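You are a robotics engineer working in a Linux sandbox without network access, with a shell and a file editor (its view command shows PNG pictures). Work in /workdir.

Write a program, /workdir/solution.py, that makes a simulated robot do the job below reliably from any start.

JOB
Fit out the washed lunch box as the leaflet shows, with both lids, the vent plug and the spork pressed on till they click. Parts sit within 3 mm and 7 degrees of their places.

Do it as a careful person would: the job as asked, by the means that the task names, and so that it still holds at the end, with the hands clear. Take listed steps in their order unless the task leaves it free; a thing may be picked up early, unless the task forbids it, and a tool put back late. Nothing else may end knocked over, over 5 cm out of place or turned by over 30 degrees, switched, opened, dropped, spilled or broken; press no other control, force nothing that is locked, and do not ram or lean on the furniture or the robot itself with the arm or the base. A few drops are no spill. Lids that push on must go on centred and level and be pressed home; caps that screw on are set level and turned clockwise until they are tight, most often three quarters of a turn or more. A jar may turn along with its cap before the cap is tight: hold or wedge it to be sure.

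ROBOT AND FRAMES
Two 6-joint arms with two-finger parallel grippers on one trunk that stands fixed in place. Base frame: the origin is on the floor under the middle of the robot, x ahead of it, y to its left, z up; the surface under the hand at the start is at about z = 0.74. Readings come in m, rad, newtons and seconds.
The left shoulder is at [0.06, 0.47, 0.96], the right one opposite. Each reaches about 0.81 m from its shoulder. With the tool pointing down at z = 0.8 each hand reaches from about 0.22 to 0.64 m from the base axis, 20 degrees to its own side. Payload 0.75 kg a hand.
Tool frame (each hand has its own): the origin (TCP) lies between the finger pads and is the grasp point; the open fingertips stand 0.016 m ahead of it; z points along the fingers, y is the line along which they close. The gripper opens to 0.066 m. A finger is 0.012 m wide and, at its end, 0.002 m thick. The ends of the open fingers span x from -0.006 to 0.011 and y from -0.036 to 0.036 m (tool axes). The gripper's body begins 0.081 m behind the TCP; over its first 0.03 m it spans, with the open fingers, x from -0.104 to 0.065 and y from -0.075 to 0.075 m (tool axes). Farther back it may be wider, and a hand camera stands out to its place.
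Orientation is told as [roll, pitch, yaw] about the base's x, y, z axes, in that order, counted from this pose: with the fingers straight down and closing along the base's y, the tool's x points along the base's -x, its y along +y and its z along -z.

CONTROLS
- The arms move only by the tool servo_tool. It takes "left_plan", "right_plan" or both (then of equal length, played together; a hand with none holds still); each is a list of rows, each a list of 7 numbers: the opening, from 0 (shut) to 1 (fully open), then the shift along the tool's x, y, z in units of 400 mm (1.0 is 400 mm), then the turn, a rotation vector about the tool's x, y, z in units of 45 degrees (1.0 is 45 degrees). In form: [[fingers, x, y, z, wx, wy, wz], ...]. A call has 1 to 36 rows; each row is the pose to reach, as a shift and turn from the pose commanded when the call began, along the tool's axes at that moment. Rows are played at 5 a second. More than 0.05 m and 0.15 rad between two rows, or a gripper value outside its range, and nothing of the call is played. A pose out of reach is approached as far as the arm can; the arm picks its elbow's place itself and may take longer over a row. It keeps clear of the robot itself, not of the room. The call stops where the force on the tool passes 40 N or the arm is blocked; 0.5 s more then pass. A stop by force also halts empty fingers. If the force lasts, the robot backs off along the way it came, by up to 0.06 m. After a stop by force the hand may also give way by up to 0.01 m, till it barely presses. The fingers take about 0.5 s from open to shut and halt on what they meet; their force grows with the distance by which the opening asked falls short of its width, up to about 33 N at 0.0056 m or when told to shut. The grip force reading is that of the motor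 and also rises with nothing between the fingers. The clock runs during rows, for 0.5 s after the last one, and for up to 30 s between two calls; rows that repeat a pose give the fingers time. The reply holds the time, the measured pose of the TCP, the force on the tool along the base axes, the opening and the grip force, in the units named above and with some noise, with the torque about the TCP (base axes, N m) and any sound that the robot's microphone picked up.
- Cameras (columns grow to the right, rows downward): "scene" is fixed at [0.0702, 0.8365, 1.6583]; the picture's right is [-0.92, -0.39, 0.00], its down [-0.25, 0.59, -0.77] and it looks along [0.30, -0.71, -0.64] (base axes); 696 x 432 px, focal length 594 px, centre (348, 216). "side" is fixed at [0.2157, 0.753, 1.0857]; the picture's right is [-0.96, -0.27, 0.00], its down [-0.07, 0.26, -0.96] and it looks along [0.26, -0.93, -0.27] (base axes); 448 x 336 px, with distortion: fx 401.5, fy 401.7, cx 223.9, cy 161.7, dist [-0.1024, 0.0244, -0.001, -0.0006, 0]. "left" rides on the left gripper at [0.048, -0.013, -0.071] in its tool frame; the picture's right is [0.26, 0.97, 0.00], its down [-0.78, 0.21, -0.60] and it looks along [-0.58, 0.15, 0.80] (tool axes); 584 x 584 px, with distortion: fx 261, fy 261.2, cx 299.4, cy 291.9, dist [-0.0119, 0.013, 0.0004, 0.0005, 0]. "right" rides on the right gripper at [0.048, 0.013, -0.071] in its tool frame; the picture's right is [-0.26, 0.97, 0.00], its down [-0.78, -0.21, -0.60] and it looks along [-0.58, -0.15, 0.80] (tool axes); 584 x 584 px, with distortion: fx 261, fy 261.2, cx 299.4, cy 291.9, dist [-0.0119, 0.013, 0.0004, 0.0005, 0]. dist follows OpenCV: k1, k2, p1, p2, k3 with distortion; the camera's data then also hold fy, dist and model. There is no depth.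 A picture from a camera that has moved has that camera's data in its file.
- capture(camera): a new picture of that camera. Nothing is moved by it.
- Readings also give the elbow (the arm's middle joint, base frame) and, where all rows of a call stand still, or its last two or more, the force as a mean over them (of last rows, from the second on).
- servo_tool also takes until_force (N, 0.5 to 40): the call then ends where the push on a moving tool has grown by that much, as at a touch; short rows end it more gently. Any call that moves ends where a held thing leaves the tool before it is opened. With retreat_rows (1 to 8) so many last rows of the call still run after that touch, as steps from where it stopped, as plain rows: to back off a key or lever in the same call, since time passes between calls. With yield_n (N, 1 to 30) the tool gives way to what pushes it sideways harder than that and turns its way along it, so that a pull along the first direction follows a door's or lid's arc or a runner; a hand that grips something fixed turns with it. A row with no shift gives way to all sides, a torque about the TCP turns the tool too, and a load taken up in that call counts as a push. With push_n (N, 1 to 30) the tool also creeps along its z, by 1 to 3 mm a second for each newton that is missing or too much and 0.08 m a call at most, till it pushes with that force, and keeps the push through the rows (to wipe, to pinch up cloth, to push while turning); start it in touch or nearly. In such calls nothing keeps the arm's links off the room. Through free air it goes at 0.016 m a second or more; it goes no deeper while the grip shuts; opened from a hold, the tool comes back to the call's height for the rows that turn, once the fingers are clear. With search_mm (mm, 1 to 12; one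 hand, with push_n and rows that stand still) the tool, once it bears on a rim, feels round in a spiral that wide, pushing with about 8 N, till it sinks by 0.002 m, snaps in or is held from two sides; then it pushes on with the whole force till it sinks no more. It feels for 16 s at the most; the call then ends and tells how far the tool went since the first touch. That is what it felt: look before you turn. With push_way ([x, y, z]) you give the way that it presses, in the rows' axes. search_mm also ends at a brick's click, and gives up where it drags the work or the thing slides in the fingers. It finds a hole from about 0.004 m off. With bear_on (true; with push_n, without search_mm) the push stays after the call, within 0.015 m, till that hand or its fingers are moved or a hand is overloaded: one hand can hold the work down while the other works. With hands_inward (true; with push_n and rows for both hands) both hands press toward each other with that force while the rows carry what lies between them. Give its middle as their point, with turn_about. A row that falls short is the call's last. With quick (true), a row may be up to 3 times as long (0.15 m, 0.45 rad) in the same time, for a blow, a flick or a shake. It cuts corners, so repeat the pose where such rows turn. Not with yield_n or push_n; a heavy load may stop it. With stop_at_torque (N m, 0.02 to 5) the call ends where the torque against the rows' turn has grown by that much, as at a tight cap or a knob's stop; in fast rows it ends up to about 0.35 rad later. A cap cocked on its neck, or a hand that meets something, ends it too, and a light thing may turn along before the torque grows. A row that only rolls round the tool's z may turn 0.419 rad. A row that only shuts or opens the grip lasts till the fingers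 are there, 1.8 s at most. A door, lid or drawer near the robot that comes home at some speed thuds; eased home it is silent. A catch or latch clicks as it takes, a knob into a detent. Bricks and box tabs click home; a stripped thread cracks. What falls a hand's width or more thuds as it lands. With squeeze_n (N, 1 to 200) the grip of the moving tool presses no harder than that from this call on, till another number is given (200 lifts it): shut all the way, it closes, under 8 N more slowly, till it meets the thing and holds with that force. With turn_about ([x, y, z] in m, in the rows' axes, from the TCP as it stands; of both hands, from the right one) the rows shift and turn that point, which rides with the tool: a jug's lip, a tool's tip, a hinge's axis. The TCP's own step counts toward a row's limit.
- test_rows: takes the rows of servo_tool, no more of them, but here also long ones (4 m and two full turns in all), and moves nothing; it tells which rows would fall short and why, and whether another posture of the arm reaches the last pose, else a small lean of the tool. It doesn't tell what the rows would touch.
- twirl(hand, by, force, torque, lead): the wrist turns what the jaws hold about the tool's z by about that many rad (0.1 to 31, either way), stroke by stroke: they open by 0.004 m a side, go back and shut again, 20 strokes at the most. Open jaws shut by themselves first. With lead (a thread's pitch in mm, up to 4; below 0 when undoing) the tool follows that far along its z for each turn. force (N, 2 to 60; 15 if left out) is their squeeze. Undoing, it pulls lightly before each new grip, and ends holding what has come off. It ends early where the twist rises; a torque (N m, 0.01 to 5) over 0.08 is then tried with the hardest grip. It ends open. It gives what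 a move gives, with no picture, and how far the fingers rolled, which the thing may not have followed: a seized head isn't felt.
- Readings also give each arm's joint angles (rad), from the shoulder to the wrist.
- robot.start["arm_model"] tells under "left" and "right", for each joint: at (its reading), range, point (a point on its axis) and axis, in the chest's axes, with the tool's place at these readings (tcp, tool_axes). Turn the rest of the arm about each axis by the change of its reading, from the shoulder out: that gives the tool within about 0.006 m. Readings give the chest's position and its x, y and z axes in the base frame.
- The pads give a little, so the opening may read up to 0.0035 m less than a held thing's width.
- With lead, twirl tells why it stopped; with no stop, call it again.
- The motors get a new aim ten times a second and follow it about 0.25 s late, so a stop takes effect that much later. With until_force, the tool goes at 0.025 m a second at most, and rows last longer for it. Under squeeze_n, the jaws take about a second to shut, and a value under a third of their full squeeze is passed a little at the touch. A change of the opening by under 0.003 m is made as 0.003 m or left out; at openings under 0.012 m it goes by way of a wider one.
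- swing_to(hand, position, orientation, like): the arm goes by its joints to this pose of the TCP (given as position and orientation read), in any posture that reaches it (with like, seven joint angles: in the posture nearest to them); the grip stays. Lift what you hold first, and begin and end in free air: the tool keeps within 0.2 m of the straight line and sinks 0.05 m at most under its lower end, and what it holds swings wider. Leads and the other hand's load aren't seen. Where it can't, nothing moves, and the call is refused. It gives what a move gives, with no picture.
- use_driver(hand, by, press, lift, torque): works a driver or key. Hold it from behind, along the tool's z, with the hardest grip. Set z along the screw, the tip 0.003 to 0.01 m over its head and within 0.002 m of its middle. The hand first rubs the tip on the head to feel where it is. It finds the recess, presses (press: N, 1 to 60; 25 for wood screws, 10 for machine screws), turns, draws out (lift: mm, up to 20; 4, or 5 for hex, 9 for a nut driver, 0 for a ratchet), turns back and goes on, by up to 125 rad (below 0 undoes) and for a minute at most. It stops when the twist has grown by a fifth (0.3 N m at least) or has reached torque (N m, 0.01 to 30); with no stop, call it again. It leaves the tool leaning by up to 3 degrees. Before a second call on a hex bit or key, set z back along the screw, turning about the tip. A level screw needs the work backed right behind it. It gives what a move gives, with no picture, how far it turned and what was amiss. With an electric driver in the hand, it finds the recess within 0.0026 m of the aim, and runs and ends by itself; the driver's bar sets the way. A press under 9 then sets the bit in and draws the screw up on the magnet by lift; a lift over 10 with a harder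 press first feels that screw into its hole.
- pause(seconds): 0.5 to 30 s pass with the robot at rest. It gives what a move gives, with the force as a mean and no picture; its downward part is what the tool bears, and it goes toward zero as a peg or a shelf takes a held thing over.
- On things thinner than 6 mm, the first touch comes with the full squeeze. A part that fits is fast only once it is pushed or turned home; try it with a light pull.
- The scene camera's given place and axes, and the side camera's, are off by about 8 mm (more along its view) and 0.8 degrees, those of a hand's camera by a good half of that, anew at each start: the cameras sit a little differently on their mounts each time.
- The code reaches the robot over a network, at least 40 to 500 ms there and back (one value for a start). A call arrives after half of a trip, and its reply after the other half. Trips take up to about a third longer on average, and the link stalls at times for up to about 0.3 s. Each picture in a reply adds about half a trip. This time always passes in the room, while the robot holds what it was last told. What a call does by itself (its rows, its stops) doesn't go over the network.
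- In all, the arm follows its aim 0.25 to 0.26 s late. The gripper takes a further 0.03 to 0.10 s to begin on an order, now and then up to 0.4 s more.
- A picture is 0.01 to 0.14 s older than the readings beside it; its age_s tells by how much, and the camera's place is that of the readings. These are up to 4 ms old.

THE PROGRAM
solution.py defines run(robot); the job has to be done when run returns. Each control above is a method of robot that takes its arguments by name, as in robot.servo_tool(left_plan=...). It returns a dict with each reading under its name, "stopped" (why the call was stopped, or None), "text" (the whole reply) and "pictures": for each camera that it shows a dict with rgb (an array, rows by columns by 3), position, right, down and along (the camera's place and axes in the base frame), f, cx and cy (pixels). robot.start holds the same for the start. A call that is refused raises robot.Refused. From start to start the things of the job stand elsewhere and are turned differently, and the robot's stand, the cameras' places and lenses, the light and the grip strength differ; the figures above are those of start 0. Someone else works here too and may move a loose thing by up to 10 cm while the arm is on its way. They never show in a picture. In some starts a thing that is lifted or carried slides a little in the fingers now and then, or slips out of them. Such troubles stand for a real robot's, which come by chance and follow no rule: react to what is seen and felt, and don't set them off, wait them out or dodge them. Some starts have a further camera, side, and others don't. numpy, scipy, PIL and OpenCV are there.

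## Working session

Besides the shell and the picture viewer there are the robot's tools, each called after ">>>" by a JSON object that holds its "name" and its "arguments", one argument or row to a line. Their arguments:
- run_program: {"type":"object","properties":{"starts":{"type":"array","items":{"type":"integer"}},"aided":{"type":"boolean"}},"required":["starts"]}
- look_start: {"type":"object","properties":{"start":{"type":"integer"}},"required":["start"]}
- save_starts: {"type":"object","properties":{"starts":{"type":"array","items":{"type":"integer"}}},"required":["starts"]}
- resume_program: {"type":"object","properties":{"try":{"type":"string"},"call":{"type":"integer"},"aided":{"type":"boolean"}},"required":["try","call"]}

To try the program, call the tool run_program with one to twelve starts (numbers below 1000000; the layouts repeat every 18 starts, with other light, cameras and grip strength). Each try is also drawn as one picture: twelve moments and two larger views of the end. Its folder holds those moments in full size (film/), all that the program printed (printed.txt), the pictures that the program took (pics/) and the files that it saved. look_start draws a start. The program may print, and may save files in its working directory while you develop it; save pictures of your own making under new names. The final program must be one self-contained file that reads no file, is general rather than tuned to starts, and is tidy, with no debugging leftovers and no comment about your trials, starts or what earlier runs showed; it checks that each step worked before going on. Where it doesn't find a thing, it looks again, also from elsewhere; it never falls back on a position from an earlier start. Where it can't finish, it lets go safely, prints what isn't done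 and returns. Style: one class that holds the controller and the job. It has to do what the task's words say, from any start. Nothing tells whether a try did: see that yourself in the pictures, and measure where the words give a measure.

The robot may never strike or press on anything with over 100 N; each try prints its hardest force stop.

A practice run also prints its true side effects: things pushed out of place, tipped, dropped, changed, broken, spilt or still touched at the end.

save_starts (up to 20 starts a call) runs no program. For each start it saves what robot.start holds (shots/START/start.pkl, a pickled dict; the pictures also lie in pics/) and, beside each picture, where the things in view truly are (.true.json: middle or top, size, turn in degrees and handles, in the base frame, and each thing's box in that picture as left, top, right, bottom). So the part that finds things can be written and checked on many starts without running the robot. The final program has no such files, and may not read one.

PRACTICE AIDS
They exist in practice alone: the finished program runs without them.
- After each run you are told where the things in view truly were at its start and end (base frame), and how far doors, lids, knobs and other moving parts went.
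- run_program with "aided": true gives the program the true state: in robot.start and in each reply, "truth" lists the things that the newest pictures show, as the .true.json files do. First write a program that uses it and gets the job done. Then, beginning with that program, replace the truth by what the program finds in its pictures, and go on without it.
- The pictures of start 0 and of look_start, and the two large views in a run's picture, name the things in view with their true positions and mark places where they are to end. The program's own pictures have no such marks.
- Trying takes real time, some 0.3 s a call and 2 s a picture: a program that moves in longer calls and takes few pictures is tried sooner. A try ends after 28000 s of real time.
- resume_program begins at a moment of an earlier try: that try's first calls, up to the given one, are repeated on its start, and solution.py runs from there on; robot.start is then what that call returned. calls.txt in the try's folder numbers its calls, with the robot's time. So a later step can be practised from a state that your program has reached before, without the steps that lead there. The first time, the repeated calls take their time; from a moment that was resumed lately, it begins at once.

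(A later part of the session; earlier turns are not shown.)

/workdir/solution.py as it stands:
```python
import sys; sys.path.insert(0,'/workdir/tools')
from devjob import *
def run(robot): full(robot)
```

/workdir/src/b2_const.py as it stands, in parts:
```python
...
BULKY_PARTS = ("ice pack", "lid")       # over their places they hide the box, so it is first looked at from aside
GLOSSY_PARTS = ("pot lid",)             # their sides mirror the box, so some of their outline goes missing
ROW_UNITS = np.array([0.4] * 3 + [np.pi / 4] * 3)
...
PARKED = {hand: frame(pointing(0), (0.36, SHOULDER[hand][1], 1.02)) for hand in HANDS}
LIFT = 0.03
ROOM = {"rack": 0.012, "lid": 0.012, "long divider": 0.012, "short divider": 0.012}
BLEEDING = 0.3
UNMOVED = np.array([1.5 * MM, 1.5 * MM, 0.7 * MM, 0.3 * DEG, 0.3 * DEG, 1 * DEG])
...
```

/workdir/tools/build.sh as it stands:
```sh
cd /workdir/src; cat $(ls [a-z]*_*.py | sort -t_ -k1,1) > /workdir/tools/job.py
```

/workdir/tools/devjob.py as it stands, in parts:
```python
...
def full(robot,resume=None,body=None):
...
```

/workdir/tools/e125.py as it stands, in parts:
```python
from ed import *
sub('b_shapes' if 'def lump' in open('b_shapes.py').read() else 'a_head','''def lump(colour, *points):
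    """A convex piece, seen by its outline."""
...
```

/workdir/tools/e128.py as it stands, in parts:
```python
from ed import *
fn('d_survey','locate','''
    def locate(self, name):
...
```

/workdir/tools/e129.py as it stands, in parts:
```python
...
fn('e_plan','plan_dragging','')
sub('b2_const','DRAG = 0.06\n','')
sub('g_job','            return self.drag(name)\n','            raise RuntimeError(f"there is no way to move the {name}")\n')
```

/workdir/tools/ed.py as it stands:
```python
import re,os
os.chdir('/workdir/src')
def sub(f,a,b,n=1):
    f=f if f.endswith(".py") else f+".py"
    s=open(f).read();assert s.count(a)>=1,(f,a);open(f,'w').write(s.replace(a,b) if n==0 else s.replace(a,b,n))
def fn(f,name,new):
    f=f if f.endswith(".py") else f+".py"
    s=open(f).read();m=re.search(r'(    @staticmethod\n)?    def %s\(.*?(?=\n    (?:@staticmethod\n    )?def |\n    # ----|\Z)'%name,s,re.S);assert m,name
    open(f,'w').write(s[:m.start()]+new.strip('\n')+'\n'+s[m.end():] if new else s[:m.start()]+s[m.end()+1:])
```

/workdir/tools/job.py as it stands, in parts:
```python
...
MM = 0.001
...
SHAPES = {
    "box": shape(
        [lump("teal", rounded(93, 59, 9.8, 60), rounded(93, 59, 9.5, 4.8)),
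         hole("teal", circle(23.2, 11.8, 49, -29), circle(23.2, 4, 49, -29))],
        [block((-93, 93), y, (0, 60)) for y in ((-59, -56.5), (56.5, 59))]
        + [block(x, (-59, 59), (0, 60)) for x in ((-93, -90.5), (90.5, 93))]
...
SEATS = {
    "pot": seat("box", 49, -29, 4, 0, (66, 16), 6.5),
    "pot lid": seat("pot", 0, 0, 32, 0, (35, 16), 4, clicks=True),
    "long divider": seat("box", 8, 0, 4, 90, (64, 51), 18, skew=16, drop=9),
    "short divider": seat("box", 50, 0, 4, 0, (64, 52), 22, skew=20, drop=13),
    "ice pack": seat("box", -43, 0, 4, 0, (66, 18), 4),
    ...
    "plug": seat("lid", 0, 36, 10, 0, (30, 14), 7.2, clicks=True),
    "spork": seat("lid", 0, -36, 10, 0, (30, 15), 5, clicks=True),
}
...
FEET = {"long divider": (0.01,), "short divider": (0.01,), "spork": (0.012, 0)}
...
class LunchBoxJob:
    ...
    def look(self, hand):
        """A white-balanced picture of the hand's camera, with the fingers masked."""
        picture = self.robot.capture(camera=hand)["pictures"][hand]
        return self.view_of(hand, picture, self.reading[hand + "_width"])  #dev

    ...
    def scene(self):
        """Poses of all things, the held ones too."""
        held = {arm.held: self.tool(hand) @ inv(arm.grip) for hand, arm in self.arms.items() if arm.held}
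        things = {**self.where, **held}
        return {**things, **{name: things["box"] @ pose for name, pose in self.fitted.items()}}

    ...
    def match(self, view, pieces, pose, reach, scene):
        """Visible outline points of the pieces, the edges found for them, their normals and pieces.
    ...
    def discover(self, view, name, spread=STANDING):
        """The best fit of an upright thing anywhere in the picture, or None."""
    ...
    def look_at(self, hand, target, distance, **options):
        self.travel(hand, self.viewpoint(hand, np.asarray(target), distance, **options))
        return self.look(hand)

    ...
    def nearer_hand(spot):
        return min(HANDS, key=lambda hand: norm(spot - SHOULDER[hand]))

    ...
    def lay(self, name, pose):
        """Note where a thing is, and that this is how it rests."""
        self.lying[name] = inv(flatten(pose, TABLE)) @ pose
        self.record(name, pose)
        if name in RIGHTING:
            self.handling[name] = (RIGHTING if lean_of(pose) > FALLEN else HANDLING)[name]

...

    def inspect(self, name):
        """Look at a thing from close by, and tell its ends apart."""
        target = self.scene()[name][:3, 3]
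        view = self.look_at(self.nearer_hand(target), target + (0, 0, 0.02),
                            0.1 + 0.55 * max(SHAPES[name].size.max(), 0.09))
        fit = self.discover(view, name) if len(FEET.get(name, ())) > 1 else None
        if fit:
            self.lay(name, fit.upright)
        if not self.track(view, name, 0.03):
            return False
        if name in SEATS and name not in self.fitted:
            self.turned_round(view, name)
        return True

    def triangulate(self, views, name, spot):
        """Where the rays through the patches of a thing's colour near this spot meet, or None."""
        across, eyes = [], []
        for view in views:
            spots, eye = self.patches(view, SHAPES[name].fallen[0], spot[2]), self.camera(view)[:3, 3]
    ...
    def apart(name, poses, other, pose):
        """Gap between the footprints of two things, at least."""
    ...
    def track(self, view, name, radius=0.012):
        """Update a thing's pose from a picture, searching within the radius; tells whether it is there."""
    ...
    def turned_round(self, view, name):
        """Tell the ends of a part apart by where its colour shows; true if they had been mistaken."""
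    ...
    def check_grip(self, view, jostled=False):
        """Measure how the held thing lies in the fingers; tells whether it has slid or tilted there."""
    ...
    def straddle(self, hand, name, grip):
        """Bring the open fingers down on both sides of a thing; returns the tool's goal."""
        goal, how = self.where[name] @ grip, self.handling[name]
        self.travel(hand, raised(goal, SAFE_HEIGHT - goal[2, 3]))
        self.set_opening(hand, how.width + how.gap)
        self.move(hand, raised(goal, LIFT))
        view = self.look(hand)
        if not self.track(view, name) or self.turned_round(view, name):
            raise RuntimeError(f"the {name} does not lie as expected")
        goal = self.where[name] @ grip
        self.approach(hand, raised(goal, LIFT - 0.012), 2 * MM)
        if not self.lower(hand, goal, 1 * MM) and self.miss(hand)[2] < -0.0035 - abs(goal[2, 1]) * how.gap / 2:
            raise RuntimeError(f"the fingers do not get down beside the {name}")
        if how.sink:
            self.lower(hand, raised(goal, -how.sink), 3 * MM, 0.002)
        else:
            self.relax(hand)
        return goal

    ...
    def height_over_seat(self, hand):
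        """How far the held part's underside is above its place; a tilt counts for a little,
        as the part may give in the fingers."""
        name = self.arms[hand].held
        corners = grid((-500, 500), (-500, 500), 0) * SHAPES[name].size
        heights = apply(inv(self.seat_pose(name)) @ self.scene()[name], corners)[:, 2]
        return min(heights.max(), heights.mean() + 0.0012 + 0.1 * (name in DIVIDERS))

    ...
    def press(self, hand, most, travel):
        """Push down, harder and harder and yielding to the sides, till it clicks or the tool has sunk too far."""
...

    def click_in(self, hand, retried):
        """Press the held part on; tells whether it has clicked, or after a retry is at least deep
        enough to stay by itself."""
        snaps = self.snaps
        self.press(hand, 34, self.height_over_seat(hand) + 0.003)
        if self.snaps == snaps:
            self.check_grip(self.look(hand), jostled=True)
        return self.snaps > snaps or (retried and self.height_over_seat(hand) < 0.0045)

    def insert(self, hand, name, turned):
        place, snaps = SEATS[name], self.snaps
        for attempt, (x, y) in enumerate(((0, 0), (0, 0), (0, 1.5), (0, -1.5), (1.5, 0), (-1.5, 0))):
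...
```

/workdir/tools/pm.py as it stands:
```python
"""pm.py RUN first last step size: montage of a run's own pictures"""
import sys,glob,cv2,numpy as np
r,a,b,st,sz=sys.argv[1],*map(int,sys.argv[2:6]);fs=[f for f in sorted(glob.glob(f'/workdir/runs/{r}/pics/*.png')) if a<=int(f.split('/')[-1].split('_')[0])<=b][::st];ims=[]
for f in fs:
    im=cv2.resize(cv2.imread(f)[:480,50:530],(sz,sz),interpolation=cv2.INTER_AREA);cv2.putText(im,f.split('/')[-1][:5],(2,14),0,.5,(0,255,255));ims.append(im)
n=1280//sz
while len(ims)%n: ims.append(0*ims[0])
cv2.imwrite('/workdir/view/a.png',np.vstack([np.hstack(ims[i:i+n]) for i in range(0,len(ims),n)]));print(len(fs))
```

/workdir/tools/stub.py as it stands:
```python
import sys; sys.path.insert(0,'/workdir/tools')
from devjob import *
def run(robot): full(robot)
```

```bash
cd /workdir/tools; cat > e130.py <<'E'
from ed import *
sub('b_shapes','(30, 15), 5, clicks=True)','(30, 15), 6.5, clicks=True)')
sub('b2_const','GLOSSY_PARTS = ("pot lid",)             # their sides mirror the box, so some of their outline goes missing',
 'VAGUE_PARTS = ("pot lid", "spork")      # in the hand, some of their outline fits badly even when they have not slid')
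sub('f_hand','GLOSSY_PARTS','VAGUE_PARTS')
fn('f_hand','click_in','''
    def click_in(self, hand, retried):
        """Press the held part on; tells whether it can be let go. Short of a click that is so when the
        fingers only slide down the pot lid, or when on a retry a part is deep enough to stay by itself."""
        snaps = self.snaps
        self.press(hand, 34, self.height_over_seat(hand) + 0.003)
        if self.snaps > snaps or (self.arms[hand].held == "pot lid" and self.height_over_seat(hand) < -1 * MM):
            return True
        self.check_grip(self.look(hand), jostled=True)
        return retried and self.height_over_seat(hand) < 0.0045
''')
E
python e130.py; sh build.sh; cd ..; for s in 66 68 71 72; do echo "## $s"; grep -a -B7 -A4 "^Setback" runs/076_start$s/full.txt | grep -a -v "  down\|lowered" | cut -c1-150; done; echo '## 64'; grep -a -B12 -A22 "Setback: the plug slipped" runs/076_start64/full.txt | grep -a -v "  down\|lowered" | cut -c1-170
```

```text
## 66
[316] track box 270 0.99 [-0.3  0.5  0.   0.2 -0.2  0.3] [0.1 0.1 0.3 0.2 0.1 0. ] -0.16 
[316] measure ice pack 132 0.86 132 0.86 [ 1.6  0.1  0.5  0.1  0.1 -0.1] [0.1 0.1 0.4 0.2 0.2 0.1]
MARK ice pack 317
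[320] track lid 523 0.91 [ 0.8 -0.5  0.2  0.   0.   0. ] [0.1 0.1 0.2 0.2 0.2 0.1] -0.06 
[320] flip 2052.67
[320] ===== lid right 0.35 -5.0
[324] track lid 324 0.54 [16.7  2.1  1.5  0.1 -0.   0.7] [0.4 0.  0.1 0.1 0.1 0.1] -0.17 wide
Setback: the lid does not lie as expected
[330] track box 202 0.99 [-0.1 -0.1  0.1  0.1 -0.   0. ] [0.1 0.2 0.3 0.2 0.2 0.1] -0.1 
[333] track lid 303 0.52 [38.1  2.9  0.   0.   0.   0.8] [0.4 0.1 0.2 0.2 0.2 0.1] -0.09 wide
[337] track lid 583 0.95 [0.1 0.3 0.2 0.  0.  0. ] [0.1 0.1 0.2 0.2 0.2 0.1] -0.04 
[337] flip 2056.92
## 68
MARK survey 50
[52] track box 273 0.96 [-0.6  0.4  0.3 -0.2  0.  -0.1] [0.1 0.1 0.2 0.2 0.2 0.1] -0.23 
[56] track box 0 0.0 [ 0.   0.  -0.3  0.2 -0.  -0. ] [1.5 1.5 0.7 0.3 0.3 1. ] 0.0 
Setback: the box does not lie as expected
[61] track box 161 0.55 [54.7 18.5 -0.1  0.1 -0.1 -0.3] [0.4 0.2 0.3 0.2 0.2 0. ] 0.12 wide
[65] track box 238 0.94 [ 0.4  0.3  0.3 -0.   0.   0.1] [0.1 0.1 0.2 0.2 0.2 0.1] -0.15 
[67] track box 243 0.95 [ 0.4  0.5  0.9  0.  -0.1 -0.1] [0.1 0.1 0.2 0.2 0.2 0.1] -0.16 
[71] track box 85 0.98 [-0.6 -1.6 -1.2  0.1  0.  -0. ] [0.1 0.3 0.7 0.3 0.1 0.1] 0.01 
## 71
[428] track box 277 0.99 [-1.  -0.3 -0.9  0.1 -0.4  0.1] [0.2 0.2 0.3 0.2 0.2 0.1] 0.01 
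[428] measure ice pack 122 0.84 122 0.84 [-0.3 -0.5  1.1 -0.2  0.2  0.4] [0.1 0.1 0.4 0.2 0.2 0.1]
MARK ice pack 429
[432] track lid 548 0.94 [-0.   0.2  0.8 -0.1 -0.1 -0. ] [0.1 0.1 0.2 0.2 0.2 0.1] -0.11 
[432] flip 2088.42
[432] ===== lid right 0.91 -15.0
[436] track lid 64 0.08 [-9.7 -1.2  0.5  0.1 -0.1  0.2] [0.3 0.1 0.5 0.2 0.3 0.1] 0.34 wide
Setback: the lid does not lie as expected
[442] track box 207 0.98 [-0.4  0.2  0.2 -0.   0.2  0.1] [0.1 0.2 0.3 0.2 0.2 0.1] -0.03 
[445] track lid 1 0.0 [-0.   1.1 -0.8  0.1  0.1  0.3] [1.5 0.6 0.7 0.3 0.3 0.9] 0.01 
[449] track lid 584 0.95 [-0.6 -0.2  0.6 -0.1  0.  -0.1] [0.1 0.1 0.2 0.2 0.2 0.1] -0.08 
[449] flip 2154.24
## 72
[419] closed 13.3 [-0.5 -0.   0.2] -0.48 33.1
[421] grip lid 423 0.82 [ 0.  -0.   0.2 -0.2  0.1 -0.1] -0.37 
[422] STOPPED stopped in row 4 (right hand): the held thing left the tool; the commanded pose is now the measured one
Setback: the lid slipped out of the fingers
[429] track box 202 0.98 [ 0.5  0.1 -0.2 -0.2  0.1  0. ] [0.1 0.2 0.3 0.2 0.2 0.1] -0.13 
[432] track lid 561 0.95 [ -4.6 -10.4   1.3  -0.1   0.1  -2.4] [0.1 0.1 0.2 0.2 0.2 0.1] -0.08 wide
[432] flip 2149.42
[432] ===== lid right 1.51 -20.0
## 64
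[115] track pot lid 86 0.92 [ 1.6 -0.3 -0.5 -0.  -0.1 -0. ] [0.2 0.1 0.6 0.3 0.3 0.9] -0.38 
[118] track plug 44 0.96 [ 0.8  1.  -0.4 -0.  -0.1 -0. ] [0.1 0.1 0.7 0.3 0.3 1. ] -0.55 
[118] ===== aside plug right 0.02 [ 280. -120.  740.] 0.0 180.0
[122] track plug 54 0.96 [-0.1 -0.3 -0.4  0.1 -0.1  0.3] [0.2 0.1 0.6 0.3 0.3 1. ] -0.55 
[129] closed 18.2 [-1.   0.  -0.6] 0.86 32.7
[130] STOPPED stopped in row 5 (right hand): the held thing left the tool; the commanded pose is now the measured one
Setback: the plug slipped out of the fingers
[136] track box 244 0.96 [-0.5 -0.2 -0.2 -0.  -0.2  0.2] [0.1 0.1 0.2 0.2 0.2 0.1] -0.24 
[146] study plug [383.1   6.9 750.1] [(88, 177, 180, 2, [0.75, 0.74, 0.96]), (87, 178, 180, 2, [0.75, 0.73, 0.94]), (84, 177, 180, 2, [0.72, 0.71, 0.94]), (66, 16, 16, 6,
[146] ===== aside plug left 8.62 [520. 310. 750.] 90.0 40.0
[150] track plug 43 0.96 [-0.3  2.  -0.2 -0.1 -0.1  0.1] [0.1 0.2 0.7 0.3 0.3 1. ] 0.16 
[157] closed 18.5 [ 1.1  0.  -0.9] -0.3 33.2
[159]   other 24 0.75 [ 0.6  0.1 -1.7 -0.1  0.5 -0.1]
[159] grip plug 23 0.74 [-0.2  0.2  0.1 -0.1  0.2 -0.2] -0.08 
[162] grip plug 28 0.93 [-0.4  0.  -0.2 -0.1 -0.1 -0. ] 0.26 
```

```bash
cd /workdir; python - <<'E'
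import glob,re
import numpy as np
for f in sorted(glob.glob('runs/04[357]*/full.txt')+glob.glob('runs/060*/full.txt')+glob.glob('runs/076*/full.txt')):
    L=open(f,errors='ignore').read().split('\n')
    for i,l in enumerate(L):
        m=re.match(r'\[(\d+)\] track (.*?) (\d+) (\d\.\d+) \[(.*?)\]',l)
        if m:
            s=np.array(m.group(5).split(),float)
            if np.hypot(*s[:2])>7 or (float(m.group(4))<0.55):
                print(f.split('/')[1],m.group(1),m.group(2),m.group(3),m.group(4),s[[0,1,5]],'|',L[i+1][:40] if L[i+1].startswith('Setb') else '') if np.hypot(*s[:2])>7 else None
E
```

```text
043_start22 85 pot 26 0.18 [ 31.  -17.7  -0.9] | 
043_start25 246 long divider 155 0.86 [ 7.1 -0.4 -0.2] | 
045_start27 164 box 5 0.03 [ 14.3 -14.    0. ] | Setback: the box does not lie as expecte
045_start27 169 box 97 0.46 [ 50.  -50.9  -0.8] | 
045_start31 56 short divider 110 0.77 [  8.1 -47.2   0. ] | 
045_start31 70 ice pack 58 0.48 [-63.5 -24.2  -0.1] | 
045_start38 170 box 123 0.49 [ 11.5 -53.5  -0.8] | 
047_start45 485 ice pack 45 0.31 [15.8 22.7  0.3] | Setback: the ice pack does not lie as ex
047_start45 492 ice pack 74 0.56 [15.3 52.7  0.1] | 
047_start45 496 ice pack 172 0.98 [-0.1 10.7 -0. ] | 
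047_start46 472 lid 571 0.8 [43.9 16.3  6.3] | 
047_start47 280 long divider 151 0.87 [7.8 0.5 0.2] | 
060_start56 296 long divider 155 0.88 [7.8 0.7 0.7] | 
076_start61 242 long divider 146 0.82 [ 7.3 -0.5 -0.6] | 
076_start66 324 lid 324 0.54 [16.7  2.1  0.7] | Setback: the lid does not lie as expecte
076_start66 333 lid 303 0.52 [38.1  2.9  0.8] | 
076_start68 61 box 161 0.55 [54.7 18.5 -0.3] | 
076_start71 436 lid 64 0.08 [-9.7 -1.2  0.2] | Setback: the lid does not lie as expecte
076_start72 432 lid 561 0.95 [ -4.6 -10.4  -2.4] | 
```

```bash
cd /workdir/tools; cat > e131.py <<'E'
from ed import *
fn('d_survey','inspect','''
    def inspect(self, name):
        """Look at a thing from close by, anew if it has moved, and tell its ends apart."""
        for _ in range(3):
            target = self.scene()[name][:3, 3]
            view = self.look_at(self.nearer_hand(target), target + (0, 0, 0.02),
                                0.1 + 0.55 * max(SHAPES[name].size.max(), 0.09))
            fit = self.discover(view, name) if len(FEET.get(name, ())) > 1 else None
            if fit:
                self.lay(name, fit.upright)
            if not self.track(view, name, 0.03):
                return False
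            if name in SEATS and name not in self.fitted:
                self.turned_round(view, name)
            if norm(self.scene()[name][:3, 3] - target) < MOVED:
                return True
        return False
''')
sub('b2_const','LIFT = 0.03\n','LIFT = 0.03\nMOVED = 0.012       # two sightings of a thing that lies still are closer than this\n')
sub('f_hand','''        view = self.look(hand)
        if not self.track(view, name) or self.turned_round(view, name):
''','''        view, spot = self.look(hand), self.where[name][:3, 3]
        if not self.track(view, name) or self.turned_round(view, name) or norm(self.where[name][:3, 3] - spot) > MOVED:
''')
E
python e131.py; sh build.sh; cp stub.py ../solution.py
```

```text
(no output)
```

>>> {"name": "run_program", "arguments": {
  "starts": [73,74,75,76,77,78,79,80,81,82,83,84]
}}

```text
start 73: the program ran to its end; ended at 649 s after 465 calls; force stops 0; side effects: none; picture: runs/077_start73/film.png
truly, at the start (base frame, m): lunch box middle [0.531, -0.097, 0.77], turned -76.0 degrees; dressing pot middle [0.363, -0.132, 0.76], turned -135.0 degrees; long divider middle [0.57, 0.095, 0.774], turned -105.0 degrees; short divider middle [0.53, 0.105, 0.774], turned -105.0 degrees; ice pack middle [0.355, -0.043, 0.751], turned 121.0 degrees; dressing pot lid middle [0.527, 0.257, 0.746], turned 102.0 degrees; lunch box lid middle [0.518, -0.295, 0.757], turned -6.0 degrees; vent plug middle [0.454, 0.041, 0.75], turned -40.0 degrees; spork middle [0.344, -0.299, 0.757], turned -59.0 degrees; peg rack middle [0.551, 0.1, 0.755], turned -105.0 degrees; spork rest middle [0.341, -0.295, 0.746], turned -59.0 degrees; leaflet middle [0.764, -0.143, 0.873], turned -88.0 degrees
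truly, at the end (base frame, m): lunch box middle [0.346, 0.065, 0.77], turned 88.0 degrees; dressing pot middle [0.377, 0.113, 0.764], turned -29.0 degrees; long divider middle [0.347, 0.076, 0.768], turned 178.0 degrees; short divider middle [0.348, 0.114, 0.768], turned -91.0 degrees; ice pack middle [0.356, 0.198, 0.751], turned 90.0 degrees; dressing pot lid middle [0.377, 0.113, 0.782], turned 129.0 degrees; lunch box lid middle [0.518, -0.295, 0.757], turned -6.0 degrees; vent plug middle [0.454, 0.041, 0.75], turned -40.0 degrees; spork middle [0.344, -0.299, 0.757], turned -59.0 degrees; juice jug middle [0.37, 0.506, 0.774], turned -90.0 degrees; dust cover middle [0.545, 0.525, 0.778], turned -90.0 degrees; spork rest middle [0.341, -0.295, 0.746], turned -59.0 degrees; juicer motor base middle [0.48, 0.725, 0.779], turned -90.0 degrees
here it was
Setback: there is no way to move the ice pack
Setback: there is no way to move the ice pack
Setback: there is no way to move the ice pack
Setback: there is no way to move the ice pack
Setback: there is no way to move the ice pack
Setback: there is no way to move the ice pack
Setback: there is no way to move the ice pack
Given up, too many setbacks. Not done: ice pack, lid, plug, spork

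start 74: the program ran to its end; ended at 763 s after 604 calls; force stops 0; side effects: none; picture: runs/077_start74/film.png
truly, at the start (base frame, m): lunch box middle [0.607, -0.107, 0.77], turned -121.0 degrees; dressing pot middle [0.376, -0.021, 0.76], turned -137.0 degrees; long divider middle [0.631, 0.086, 0.774], turned -87.0 degrees; short divider middle [0.59, 0.083, 0.774], turned -87.0 degrees; ice pack middle [0.574, 0.249, 0.751], turned -72.0 degrees; dressing pot lid middle [0.398, -0.105, 0.746], turned -46.0 degrees; lunch box lid middle [0.582, -0.369, 0.757], turned -178.0 degrees; vent plug middle [0.406, 0.086, 0.75], turned 156.0 degrees; spork middle [0.427, -0.27, 0.757], turned -71.0 degrees; spork rest middle [0.425, -0.266, 0.746], turned -71.0 degrees; peg rack middle [0.612, 0.085, 0.755], turned -87.0 degrees
truly, at the end (base frame, m): lunch box middle [0.407, -0.023, 0.77], turned 179.0 degrees; dressing pot middle [0.359, 0.007, 0.764], turned -170.0 degrees; long divider middle [0.396, -0.023, 0.768], turned -91.0 degrees; short divider middle [0.358, -0.022, 0.768], turned -1.0 degrees; ice pack middle [0.449, -0.024, 0.755], turned 179.0 degrees; dressing pot lid middle [0.359, 0.007, 0.782], turned -7.0 degrees; lunch box lid middle [0.407, -0.023, 0.811], turned 179.0 degrees; vent plug middle [0.406, -0.059, 0.814], turned 136.0 degrees; spork middle [0.408, 0.013, 0.81], turned 180.0 degrees; spork rest middle [0.425, -0.266, 0.746], turned -71.0 degrees
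Setback: the pot lid does not lie as expected
The lunch box is fitted out.

start 75: the program ran to its end; ended at 887 s after 612 calls; force stops 0; side effects: none; picture: runs/077_start75/film.png
truly, at the start (base frame, m): lunch box middle [0.454, -0.036, 0.77], turned -108.0 degrees; dressing pot middle [0.373, 0.369, 0.76], turned -39.0 degrees; long divider middle [0.552, 0.197, 0.774], turned -103.0 degrees; short divider middle [0.512, 0.206, 0.774], turned -103.0 degrees; ice pack middle [0.33, 0.14, 0.751], turned 114.0 degrees; dressing pot lid middle [0.605, 0.077, 0.746], turned -67.0 degrees; lunch box lid middle [0.557, -0.306, 0.757], turned -60.0 degrees; vent plug middle [0.621, -0.026, 0.75], turned 4.0 degrees; spork middle [0.319, -0.212, 0.757], turned -106.0 degrees; spork rest middle [0.32, -0.207, 0.746], turned -106.0 degrees; peg rack middle [0.533, 0.201, 0.755], turned -103.0 degrees
truly, at the end (base frame, m): lunch box middle [0.372, 0.017, 0.77], turned 30.0 degrees; dressing pot middle [0.429, 0.017, 0.764], turned -78.0 degrees; long divider middle [0.382, 0.023, 0.768], turned 120.0 degrees; short divider middle [0.415, 0.043, 0.768], turned 31.0 degrees; ice pack middle [0.336, -0.005, 0.755], turned 30.0 degrees; dressing pot lid middle [0.429, 0.017, 0.782], turned -61.0 degrees; lunch box lid middle [0.372, 0.017, 0.811], turned 30.0 degrees; vent plug middle [0.354, 0.048, 0.814], turned 62.0 degrees; spork middle [0.39, -0.014, 0.81], turned 30.0 degrees; juice jug middle [0.37, 0.556, 0.774], turned -90.0 degrees; dust cover middle [0.545, 0.575, 0.778], turned -90.0 degrees; spork rest middle [0.32, -0.207, 0.746], turned -106.0 degrees; peg rack middle [0.53, 0.202, 0.755], turned -103.0 degrees
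The lunch box is fitted out.

start 76: the program ran to its end; ended at 790 s after 626 calls; force stops 0; side effects: none; picture: runs/077_start76/film.png
truly, at the start (base frame, m): lunch box middle [0.463, -0.058, 0.77], turned -36.0 degrees; dressing pot middle [0.452, 0.288, 0.76], turned -3.0 degrees; long divider middle [0.556, 0.185, 0.774], turned -83.0 degrees; short divider middle [0.516, 0.18, 0.774], turned -83.0 degrees; ice pack middle [0.316, 0.262, 0.751], turned 156.0 degrees; dressing pot lid middle [0.359, 0.153, 0.746], turned 75.0 degrees; lunch box lid middle [0.644, -0.345, 0.757], turned 79.0 degrees; vent plug middle [0.293, -0.068, 0.75], turned -57.0 degrees; spork middle [0.43, -0.305, 0.757], turned -65.0 degrees; spork rest middle [0.428, -0.3, 0.746], turned -65.0 degrees; peg rack middle [0.537, 0.183, 0.755], turned -83.0 degrees
truly, at the end (base frame, m): lunch box middle [0.356, 0.043, 0.77], turned 0.0 degrees; dressing pot middle [0.405, 0.014, 0.764], turned -70.0 degrees; long divider middle [0.367, 0.043, 0.768], turned 90.0 degrees; short divider middle [0.405, 0.043, 0.768], turned 0.0 degrees; ice pack middle [0.314, 0.042, 0.755], turned 0.0 degrees; dressing pot lid middle [0.405, 0.014, 0.782], turned 59.0 degrees; lunch box lid middle [0.356, 0.043, 0.811], turned 0.0 degrees; vent plug middle [0.356, 0.079, 0.814], turned -67.0 degrees; spork middle [0.356, 0.007, 0.81], turned 0.0 degrees; juice jug middle [0.37, 0.556, 0.774], turned -90.0 degrees; dust cover middle [0.545, 0.575, 0.778], turned -90.0 degrees; spork rest middle [0.428, -0.3, 0.746], turned -65.0 degrees; juicer motor base middle [0.48, 0.775, 0.779], turned -90.0 degrees; peg rack middle [0.537, 0.183, 0.755], turned -83.0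 degrees
Setback: the pot lid does not go into its place
The lunch box is fitted out.

start 77: the program ran to its end; ended at 956 s after 553 calls; force stops 0; side effects: none; picture: runs/077_start77/film.png
truly, at the start (base frame, m): lunch box middle [0.506, -0.042, 0.77], turned -94.0 degrees; dressing pot middle [0.424, 0.132, 0.76], turned 146.0 degrees; long divider middle [0.531, 0.154, 0.774], turned -89.0 degrees; short divider middle [0.49, 0.154, 0.774], turned -89.0 degrees; ice pack middle [0.521, 0.329, 0.751], turned -55.0 degrees; dressing pot lid middle [0.355, -0.102, 0.746], turned 53.0 degrees; lunch box lid middle [0.503, -0.267, 0.757], turned -102.0 degrees; vent plug middle [0.406, 0.023, 0.75], turned -69.0 degrees; spork middle [0.363, -0.227, 0.757], turned -72.0 degrees; spork rest middle [0.361, -0.222, 0.746], turned -72.0 degrees; peg rack middle [0.512, 0.154, 0.755], turned -89.0 degrees
truly, at the end (base frame, m): lunch box middle [0.363, 0.024, 0.77], turned 0.0 degrees; dressing pot middle [0.411, -0.005, 0.764], turned 117.0 degrees; long divider middle [0.374, 0.024, 0.768], turned 90.0 degrees; short divider middle [0.412, 0.024, 0.768], turned -1.0 degrees; ice pack middle [0.321, 0.024, 0.755], turned 180.0 degrees; dressing pot lid middle [0.411, -0.005, 0.782], turned 81.0 degrees; lunch box lid middle [0.363, 0.024, 0.811], turned 0.0 degrees; vent plug middle [0.363, 0.06, 0.814], turned -117.0 degrees; spork middle [0.362, -0.012, 0.81], turned 0.0 degrees; juice jug middle [0.37, 0.557, 0.774], turned -90.0 degrees; dust cover middle [0.545, 0.575, 0.778], turned -90.0 degrees; spork rest middle [0.361, -0.222, 0.746], turned -72.0 degrees; juicer motor base middle [0.48, 0.775, 0.779], turned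 -90.0 degrees; peg rack middle [0.511, 0.154, 0.755], turned -89.0 degrees
The lunch box is fitted out.

start 78: the program ran to its end; ended at 656 s after 500 calls; force stops 0; side effects: none; picture: runs/077_start78/film.png
truly, at the start (base frame, m): lunch box middle [0.543, -0.138, 0.77], turned -93.0 degrees; dressing pot middle [0.378, -0.136, 0.76], turned -16.0 degrees; long divider middle [0.471, 0.063, 0.774], turned -77.0 degrees; short divider middle [0.431, 0.054, 0.774], turned -77.0 degrees; ice pack middle [0.499, 0.191, 0.751], turned -76.0 degrees; dressing pot lid middle [0.34, 0.125, 0.746], turned 79.0 degrees; lunch box lid middle [0.503, -0.37, 0.757], turned -64.0 degrees; vent plug middle [0.278, -0.292, 0.75], turned -103.0 degrees; spork middle [0.364, -0.382, 0.757], turned -94.0 degrees; spork rest middle [0.364, -0.377, 0.746], turned -94.0 degrees; peg rack middle [0.452, 0.058, 0.755], turned -77.0 degrees
truly, at the end (base frame, m): lunch box middle [0.335, -0.021, 0.77], turned 89.0 degrees; dressing pot middle [0.364, 0.027, 0.764], turned -53.0 degrees; long divider middle [0.334, -0.01, 0.768], turned 179.0 degrees; short divider middle [0.335, 0.028, 0.768], turned -91.0 degrees; ice pack middle [0.333, -0.063, 0.755], turned -91.0 degrees; dressing pot lid middle [0.364, 0.027, 0.782], turned 154.0 degrees; lunch box lid middle [0.335, -0.021, 0.811], turned 89.0 degrees; vent plug middle [0.298, -0.02, 0.814], turned -40.0 degrees; spork middle [0.37, -0.022, 0.81], turned 89.0 degrees; juice jug middle [0.37, 0.456, 0.774], turned -90.0 degrees; spork rest middle [0.364, -0.377, 0.746], turned -94.0 degrees
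Setback: the plug does not lie as expected
The lunch box is fitted out.

start 79: the program ran to its end; ended at 722 s after 552 calls; force stops 0; side effects: none; picture: runs/077_start79/film.png
truly, at the start (base frame, m): lunch box middle [0.449, -0.064, 0.77], turned -154.0 degrees; dressing pot middle [0.414, 0.33, 0.76], turned -147.0 degrees; long divider middle [0.622, 0.126, 0.774], turned -82.0 degrees; short divider middle [0.582, 0.12, 0.774], turned -82.0 degrees; ice pack middle [0.383, 0.158, 0.751], turned -148.0 degrees; dressing pot lid middle [0.605, 0.001, 0.746], turned -23.0 degrees; lunch box lid middle [0.537, -0.305, 0.757], turned -38.0 degrees; vent plug middle [0.401, 0.073, 0.75], turned -95.0 degrees; spork middle [0.342, -0.31, 0.757], turned -95.0 degrees; spork rest middle [0.343, -0.306, 0.746], turned -95.0 degrees; peg rack middle [0.604, 0.124, 0.755], turned -82.0 degrees
truly, at the end (base frame, m): lunch box middle [0.355, -0.02, 0.77], turned 180.0 degrees; dressing pot middle [0.306, 0.01, 0.764], turned 157.0 degrees; long divider middle [0.345, -0.02, 0.768], turned -91.0 degrees; short divider middle [0.305, -0.019, 0.768], turned -1.0 degrees; ice pack middle [0.397, -0.02, 0.755], turned 180.0 degrees; dressing pot lid middle [0.306, 0.01, 0.782], turned 83.0 degrees; lunch box lid middle [0.355, -0.02, 0.811], turned 179.0 degrees; vent plug middle [0.355, -0.055, 0.814], turned -104.0 degrees; spork middle [0.356, 0.016, 0.81], turned 179.0 degrees; juice jug middle [0.37, 0.556, 0.774], turned -90.0 degrees; dust cover middle [0.545, 0.575, 0.778], turned -90.0 degrees; spork rest middle [0.343, -0.306, 0.746], turned -95.0 degrees; juicer motor base middle [0.48, 0.775, 0.779], turned -90.0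 degrees
The lunch box is fitted out.

start 80: the program ran to its end; ended at 848 s after 606 calls; force stops 0; side effects: none; picture: runs/077_start80/film.png
truly, at the start (base frame, m): lunch box middle [0.496, -0.088, 0.77], turned -91.0 degrees; dressing pot middle [0.547, 0.23, 0.76], turned -55.0 degrees; long divider middle [0.627, 0.089, 0.774], turned -101.0 degrees; short divider middle [0.586, 0.097, 0.774], turned -101.0 degrees; ice pack middle [0.36, 0.187, 0.751], turned 155.0 degrees; dressing pot lid middle [0.356, -0.1, 0.746], turned -95.0 degrees; lunch box lid middle [0.568, -0.355, 0.757], turned 84.0 degrees; vent plug middle [0.386, 0.026, 0.75], turned -163.0 degrees; spork middle [0.333, -0.221, 0.757], turned -104.0 degrees; spork rest middle [0.334, -0.216, 0.746], turned -104.0 degrees
truly, at the end (base frame, m): lunch box middle [0.377, 0.015, 0.77], turned -165.0 degrees; dressing pot middle [0.322, 0.031, 0.764], turned -100.0 degrees; long divider middle [0.366, 0.013, 0.768], turned -75.0 degrees; short divider middle [0.329, 0.002, 0.768], turned 15.0 degrees; ice pack middle [0.418, 0.026, 0.755], turned -165.0 degrees; dressing pot lid middle [0.322, 0.031, 0.782], turned -67.0 degrees; lunch box lid middle [0.377, 0.015, 0.811], turned -165.0 degrees; vent plug middle [0.386, -0.019, 0.814], turned -103.0 degrees; spork middle [0.367, 0.05, 0.81], turned -164.0 degrees; juice jug middle [0.37, 0.506, 0.774], turned -90.0 degrees; dust cover middle [0.545, 0.525, 0.778], turned -90.0 degrees; spork rest middle [0.334, -0.216, 0.746], turned -104.0 degrees
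The lunch box is fitted out.

start 81: the program ran to its end; ended at 872 s after 657 calls; force stops 0; side effects: none; picture: runs/077_start81/film.png
truly, at the start (base frame, m): lunch box middle [0.534, -0.117, 0.77], turned 108.0 degrees; dressing pot middle [0.287, 0.053, 0.76], turned -167.0 degrees; long divider middle [0.561, 0.163, 0.774], turned -100.0 degrees; short divider middle [0.521, 0.17, 0.774], turned -100.0 degrees; ice pack middle [0.437, 0.318, 0.751], turned 79.0 degrees; dressing pot lid middle [0.438, 0.069, 0.746], turned 35.0 degrees; lunch box lid middle [0.505, -0.392, 0.757], turned -172.0 degrees; vent plug middle [0.348, 0.009, 0.75], turned -65.0 degrees; spork middle [0.342, -0.241, 0.757], turned -93.0 degrees; peg rack middle [0.543, 0.166, 0.755], turned -100.0 degrees; spork rest middle [0.342, -0.236, 0.746], turned -93.0 degrees
truly, at the end (base frame, m): lunch box middle [0.329, 0.026, 0.77], turned -89.0 degrees; dressing pot middle [0.301, -0.023, 0.764], turned -87.0 degrees; long divider middle [0.329, 0.015, 0.768], turned 1.0 degrees; short divider middle [0.33, -0.024, 0.768], turned -89.0 degrees; ice pack middle [0.327, 0.068, 0.755], turned 91.0 degrees; dressing pot lid middle [0.301, -0.023, 0.782], turned 64.0 degrees; lunch box lid middle [0.329, 0.026, 0.811], turned -89.0 degrees; vent plug middle [0.365, 0.027, 0.814], turned -93.0 degrees; spork middle [0.293, 0.025, 0.81], turned -89.0 degrees; juice jug middle [0.37, 0.556, 0.774], turned -90.0 degrees; dust cover middle [0.545, 0.575, 0.778], turned -90.0 degrees; spork rest middle [0.342, -0.236, 0.746], turned -93.0 degrees; juicer motor base middle [0.48, 0.775, 0.779], turned -90.0 degrees
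Setback: the ice pack slipped out of the fingers
Setback: the lid lies askew in the fingers
The lunch box is fitted out.

start 82: the program ran to its end; ended at 1149 s after 641 calls; force stops 0; side effects: none; picture: runs/077_start82/film.png
truly, at the start (base frame, m): lunch box middle [0.509, -0.091, 0.77], turned -179.0 degrees; dressing pot middle [0.318, 0.125, 0.76], turned 62.0 degrees; long divider middle [0.577, 0.12, 0.774], turned -104.0 degrees; short divider middle [0.537, 0.129, 0.774], turned -104.0 degrees; ice pack middle [0.428, 0.322, 0.751], turned 163.0 degrees; dressing pot lid middle [0.329, 0.021, 0.746], turned -21.0 degrees; lunch box lid middle [0.481, -0.3, 0.757], turned -88.0 degrees; vent plug middle [0.36, -0.051, 0.75], turned -153.0 degrees; spork middle [0.326, -0.249, 0.757], turned -78.0 degrees; spork rest middle [0.325, -0.244, 0.746], turned -78.0 degrees; peg rack middle [0.559, 0.124, 0.755], turned -104.0 degrees
truly, at the end (base frame, m): lunch box middle [0.366, 0.016, 0.77], turned -152.0 degrees; dressing pot middle [0.309, 0.02, 0.764], turned 51.0 degrees; long divider middle [0.357, 0.012, 0.768], turned -62.0 degrees; short divider middle [0.323, -0.006, 0.768], turned -152.0 degrees; ice pack middle [0.404, 0.035, 0.755], turned -152.0 degrees; dressing pot lid middle [0.309, 0.02, 0.782], turned -24.0 degrees; lunch box lid middle [0.366, 0.016, 0.811], turned -152.0 degrees; vent plug middle [0.383, -0.015, 0.814], turned -165.0 degrees; spork middle [0.35, 0.048, 0.81], turned -152.0 degrees; juice jug middle [0.37, 0.556, 0.774], turned -90.0 degrees; dust cover middle [0.545, 0.575, 0.778], turned -90.0 degrees; spork rest middle [0.326, -0.244, 0.746], turned -78.0 degrees
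The lunch box is fitted out.

start 83: the program ran to its end; ended at 747 s after 576 calls; force stops 0; side effects: none; picture: runs/077_start83/film.png
truly, at the start (base frame, m): lunch box middle [0.454, -0.072, 0.77], turned -85.0 degrees; dressing pot middle [0.332, -0.114, 0.76], turned 94.0 degrees; long divider middle [0.587, 0.125, 0.774], turned -93.0 degrees; short divider middle [0.546, 0.127, 0.774], turned -93.0 degrees; ice pack middle [0.469, 0.274, 0.751], turned 145.0 degrees; dressing pot lid middle [0.303, -0.017, 0.746], turned 175.0 degrees; lunch box lid middle [0.519, -0.356, 0.757], turned 103.0 degrees; vent plug middle [0.485, -0.201, 0.75], turned -23.0 degrees; spork middle [0.351, -0.24, 0.757], turned -94.0 degrees; spork rest middle [0.352, -0.235, 0.746], turned -94.0 degrees; peg rack middle [0.568, 0.126, 0.755], turned -93.0 degrees
truly, at the end (base frame, m): lunch box middle [0.326, 0.031, 0.77], turned 90.0 degrees; dressing pot middle [0.354, 0.08, 0.764], turned 71.0 degrees; long divider middle [0.326, 0.042, 0.768], turned -180.0 degrees; short divider middle [0.325, 0.08, 0.768], turned -89.0 degrees; ice pack middle [0.327, -0.012, 0.755], turned 90.0 degrees; dressing pot lid middle [0.354, 0.08, 0.782], turned -130.0 degrees; lunch box lid middle [0.326, 0.031, 0.811], turned 90.0 degrees; vent plug middle [0.289, 0.03, 0.814], turned 40.0 degrees; spork middle [0.362, 0.031, 0.81], turned 90.0 degrees; juice jug middle [0.37, 0.557, 0.774], turned -90.0 degrees; dust cover middle [0.545, 0.575, 0.778], turned -90.0 degrees; spork rest middle [0.352, -0.235, 0.746], turned -94.0 degrees; juicer motor base middle [0.48, 0.775, 0.779], turned -90.0 degrees
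Setback: the box slipped out of the fingers
The lunch box is fitted out.

start 84: the program ran to its end; ended at 905 s after 630 calls; force stops 0; side effects: none; picture: runs/077_start84/film.png
truly, at the start (base frame, m): lunch box middle [0.422, -0.107, 0.77], turned 175.0 degrees; dressing pot middle [0.558, 0.024, 0.76], turned 113.0 degrees; long divider middle [0.456, 0.06, 0.774], turned -90.0 degrees; short divider middle [0.415, 0.059, 0.774], turned -90.0 degrees; ice pack middle [0.475, 0.194, 0.751], turned -23.0 degrees; dressing pot lid middle [0.336, 0.211, 0.746], turned -113.0 degrees; lunch box lid middle [0.627, -0.385, 0.757], turned 146.0 degrees; vent plug middle [0.308, -0.269, 0.75], turned -108.0 degrees; spork middle [0.414, -0.262, 0.757], turned -67.0 degrees; peg rack middle [0.437, 0.06, 0.755], turned -90.0 degrees; spork rest middle [0.412, -0.257, 0.746], turned -67.0 degrees
truly, at the end (base frame, m): lunch box middle [0.322, 0.016, 0.77], turned -90.0 degrees; dressing pot middle [0.293, -0.034, 0.764], turned 12.0 degrees; long divider middle [0.322, 0.005, 0.768], turned 1.0 degrees; short divider middle [0.323, -0.034, 0.768], turned -90.0 degrees; ice pack middle [0.321, 0.058, 0.755], turned 90.0 degrees; dressing pot lid middle [0.293, -0.034, 0.782], turned -79.0 degrees; lunch box lid middle [0.322, 0.016, 0.811], turned -90.0 degrees; vent plug middle [0.358, 0.016, 0.814], turned -66.0 degrees; spork middle [0.286, 0.016, 0.81], turned -90.0 degrees; juice jug middle [0.37, 0.556, 0.774], turned -90.0 degrees; dust cover middle [0.545, 0.575, 0.778], turned -90.0 degrees; spork rest middle [0.412, -0.256, 0.746], turned -67.0 degrees
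Setback: the lid slipped out of the fingers
Setback: the spork does not go into its place
The lunch box is fitted out.
```

```bash
cd /workdir; grep -a -v "  down\|lowered\|  press" runs/077_start73/full.txt | grep -a "=====\|MARK\|Setb\|closed\|STOP" | cut -c1-140; awk '/MARK short divider/{p=1} p' runs/077_start73/full.txt | grep -a -v "  down\|lowered" | cut -c1-150 | head -40
```

```text
MARK survey 49
[79] ===== aside ice pack left 4.13 [360. 200. 740.] 0.0 180.0
[92] closed 41.0 [0.  0.  3.8] -0.19 32.2
[127] closed 2.6 [0.9 0.  0.4] 0.12 33.0
MARK arrange 147
[149] ===== pot right 1.78 -20.0
[163] closed 36.8 [-0.2 -0.  -0.5] 0.08 33.3
Setback: the box is not where it was
[193] ===== aside pot right 0.0 [ 300. -100.  740.] 0.0 180.0
[205] closed 36.8 [-1.2 -0.  -1.1] -0.12 33.0
[224] ===== pot left 1.54 -15.0
[234] closed 36.8 [ 0.1  0.  -0.4] -0.81 32.8
MARK pot 263
[265] ===== pot lid left 0.47 0.0
[277] closed 44.2 [ 1.   0.  -0.1] 0.2 32.8
MARK pot lid 310
[312] ===== long divider left 1.39 15.0
[322] closed 8.0 [ 0.4 -0.  -0.9] -0.44 33.3
MARK long divider 358
[360] ===== short divider left 2.35 -5.0
[371] closed 2.2 [ 0.7 -0.   0.1] -0.25 32.7
MARK short divider 416
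Setback: there is no way to move the ice pack
Setback: there is no way to move the ice pack
Setback: there is no way to move the ice pack
Setback: there is no way to move the ice pack
Setback: there is no way to move the ice pack
Setback: there is no way to move the ice pack
Setback: there is no way to move the ice pack
MARK short divider 416
[418] track ice pack 181 0.98 [-0.4 -0.1  0.4  0.1  0.   0.1] [0.1 0.1 0.4 0.3 0.3 0.1] -0.31 
Setback: there is no way to move the ice pack
[423] track box 179 0.99 [ 1.2 -0.2  0.4  0.  -0.1  0.1] [0.1 0.2 0.3 0.2 0.2 0.1] -0.05 
[425] track ice pack 175 0.97 [ 0.1  0.2 -0.1 -0.1  0.  -0. ] [0.1 0.1 0.4 0.3 0.3 0.1] -0.31 
Setback: there is no way to move the ice pack
[430] track box 194 0.99 [ 0.2  0.2  0.2 -0.  -0.  -0.1] [0.1 0.2 0.3 0.2 0.2 0.1] -0.07 
[432] track ice pack 180 0.97 [-0.1 -0.1 -0.   0.1 -0.  -0. ] [0.1 0.1 0.4 0.3 0.3 0.1] -0.34 
Setback: there is no way to move the ice pack
[437] track box 204 0.99 [-0.  -0.2  0.  -0.   0.   0.1] [0.1 0.2 0.3 0.2 0.2 0.1] -0.07 
[439] track ice pack 182 0.98 [ 0.5  0.1  0.2 -0.1 -0.1 -0.1] [0.1 0.1 0.4 0.2 0.3 0.1] -0.64 
Setback: there is no way to move the ice pack
[444] track box 206 0.99 [ 0.1 -0.2 -0.   0.  -0.   0. ] [0.1 0.1 0.3 0.2 0.2 0.1] -0.11 
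[446] track ice pack 172 0.97 [-0.2 -0.2 -0.2  0.   0.2  0.2] [0.1 0.1 0.4 0.3 0.3 0.1] -0.34 
Setback: there is no way to move the ice pack
[451] track box 209 0.99 [-0.3  0.  -0.1 -0.1  0.1 -0.1] [0.1 0.2 0.3 0.2 0.2 0.1] -0.12 
[453] track ice pack 178 0.96 [-0.4  0.  -0.2  0.1 -0.1 -0.1] [0.1 0.1 0.4 0.3 0.3 0.1] -0.33 
Setback: there is no way to move the ice pack
[458] track box 206 0.99 [ 0.5  0.1  0.1  0.1 -0.1 -0. ] [0.1 0.2 0.3 0.2 0.2 0.1] -0.11 
[460] track ice pack 175 0.97 [ 0.5  0.1  0.1 -0.1  0.  -0.1] [0.1 0.1 0.4 0.2 0.3 0.1] -0.39 
Setback: there is no way to move the ice pack
Given up, too many setbacks. Not done: ice pack, lid, plug, spork
```

```bash
cd /workdir; awk '/MARK survey/{p=1} /MARK pot /{p=0} p' runs/077_start73/full.txt | grep -a -v "  down\|lowered" | cut -c1-150 | head -50; cd tools; python pm.py 077_start73 140 200 1 290
```

```text
MARK survey 49
[52] track rack 165 0.81 [ 1.  -4.8 -0.4 -0.  -0.  -0.1] [0.1 0.1 0.4 0.2 0.3 0.1] -0.17 
[54] track long divider 150 0.9 [-0.7  4.6 -0.1  0.   0.1 -0.4] [0.1 0.2 0.3 0.2 0.2 0.1] 0.0 
[54] flip 76.04
[56] track short divider 104 0.79 [-0.3  0.1  0.6 -0.2 -0.  -0.1] [0.1 0.2 0.4 0.2 0.2 0.1] -0.16 
[60] track short divider 90 0.74 [-0.7  0.3 -0.2  0.1  0.1  0. ] [0.3 0.1 0.5 0.2 0.3 0.1] -0.12 
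[67] tow 2.2 30.0 21.0
[69]   towed [-1.4  0.4 -0.9 -0.1  0.1  0.1] [7.0, -2.8, -0.6]
[70]   towed [-1.6  0.4  0.3  0.2  0.1  0.2] [7.0, -3.4, -1.0]
[71]   towed [-1.4  1.2  0.1 -0.1  0.2  0.3] [5.7, -3.0, -1.6]
[72]   towed [-1.7  0.9 -0.6  0.2  0.3  0.2] [5.2, -3.2, -1.6]
[79] track ice pack 182 0.98 [-0.7  2.2  0.1  0.2  0.   0.1] [0.1 0.1 0.4 0.3 0.3 0.1] -0.06 
[79] ===== aside ice pack left 4.13 [360. 200. 740.] 0.0 180.0
[84] track ice pack 188 0.95 [ 1.1 -0.9 -0.1 -0.3 -0.  -0.3] [0.1 0.1 0.3 0.2 0.3 0.1] 0.11 
[92] closed 41.0 [0.  0.  3.8] -0.19 32.2
[94] grip ice pack 183 0.89 [ 0.2 -0.1 -0.7 -0.1  0.   0.1] 0.07 
[96] grip ice pack 181 0.87 [ 0.1 -0.  -0.2 -0.   0.   0.1] -0.35 
[113] track ice pack 182 0.96 [ 0.1  0.4 -0.7  0.  -0.   0.1] [0.1 0.1 0.3 0.2 0.3 0.1] -0.19 
[116] track box 386 0.92 [-0.2  0.2  0.  -0.1  0.2 -0.2] [0.1 0.1 0.1 0.1 0.2 0. ] -0.27 
[120] track box 106 0.98 [ 0.4 -0.5  0.  -0.1 -0.2  0.3] [0.3 0.2 0.3 0.2 0.3 0.1] 0.0 
[127] closed 2.6 [0.9 0.  0.4] 0.12 33.0
[129] grip box 50 0.96 [ 0.  -0.2  0.   0.1  0.   0.1] 0.01 
[132] grip box 48 0.94 [-0.1  0.1  0.   0.1 -0.1  0. ] -0.03 
[146] track box 98 0.9 [ 4.6 -1.4  0.6  0.1 -0.1  0.1] [0.3 0.2 0.4 0.2 0.3 0.1] 0.17 
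MARK arrange 147
[149] track pot 170 0.98 [ 1.1  0.9  2.  -0.   0.1  0.1] [0.2 0.2 0.2 0.3 0.3 0.9] 0.3 
[149] ===== pot right 1.78 -20.0
[153] track pot 160 0.97 [-0.1  0.1 -0.4 -0.  -0.   0. ] [0.3 0.2 0.2 0.2 0.2 0.9] 0.23 
[163] closed 36.8 [-0.2 -0.  -0.5] 0.08 33.3
[165] grip pot 127 0.91 [ 0.6  0.1 -0.2 -0.3  0.1  0.2] 0.19 
[167] grip pot 133 0.96 [-0.1 -0.1  0.1  0.  -0.   0. ] 0.12 
[167] track box 18 0.06 [-1.5  2.5 -1.9  0.   0.1  1.1] [0.3 0.4 0.5 0.3 0.3 0.3] -0.34 
Setback: the box is not where it was
[186] track box 150 0.49 [ 41.4 -13.3  -0.6  -0.2   0.1  -0.5] [1.  0.2 0.4 0.3 0.2 0.1] -0.05 wide
[190] track box 264 0.94 [-0.4  1.1  0.1 -0.2 -0.  -0. ] [0.1 0.1 0.2 0.2 0.2 0.1] -0.14 
[193] track pot 165 0.99 [ 2.4  0.1  0.6  0.1  0.1 -0.1] [0.2 0.2 0.2 0.3 0.3 0.9] 0.34 
[193] ===== aside pot right 0.0 [ 300. -100.  740.] 0.0 180.0
[197] track pot 168 0.97 [-0.2  0.1 -0.4 -0.  -0.1 -0. ] [0.2 0.2 0.2 0.3 0.3 0.9] 0.21 
[205] closed 36.8 [-1.2 -0.  -1.1] -0.12 33.0
[207]   other 119 0.75 [-0.  -0.   0.1  0.1  0.3 -0. ]
[207] grip pot 119 0.75 [-0.  -0.   0.1  0.1  0.3  0. ] 0.14 
[209] grip pot 127 0.8 [-0.   0.   0.   0.  -0.2 -0. ] 0.21 
[224] track pot 149 0.94 [ 1.7 -0.5  2.   0.1 -0.1  0.1] [0.2 0.2 0.2 0.3 0.3 0.9] 0.34 
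[224] ===== pot left 1.54 -15.0
[229] track pot 147 0.94 [ 2.  -0.2  0.4  0.1 -0.2  0. ] [0.3 0.2 0.2 0.2 0.2 0.9] 0.24 
[234] closed 36.8 [ 0.1  0.  -0.4] -0.81 32.8
[236] grip pot 118 0.85 [ 0.1 -0.1  0.4  0.2 -0.1 -0.1] 0.12 
[238] grip pot 116 0.85 [-0.   0.   0.1 -0.1  0.2  0. ] 0.05 
[238] track box 299 0.91 [ 1.1  0.4 -0.3  0.1  0.1 -0.3] [0.1 0.1 0.2 0.2 0.2 0.1] 0.26 
[243] grip pot 121 0.88 [-0.   0.1  0.2 -0.1  0.2  0. ] 0.02 
9
```

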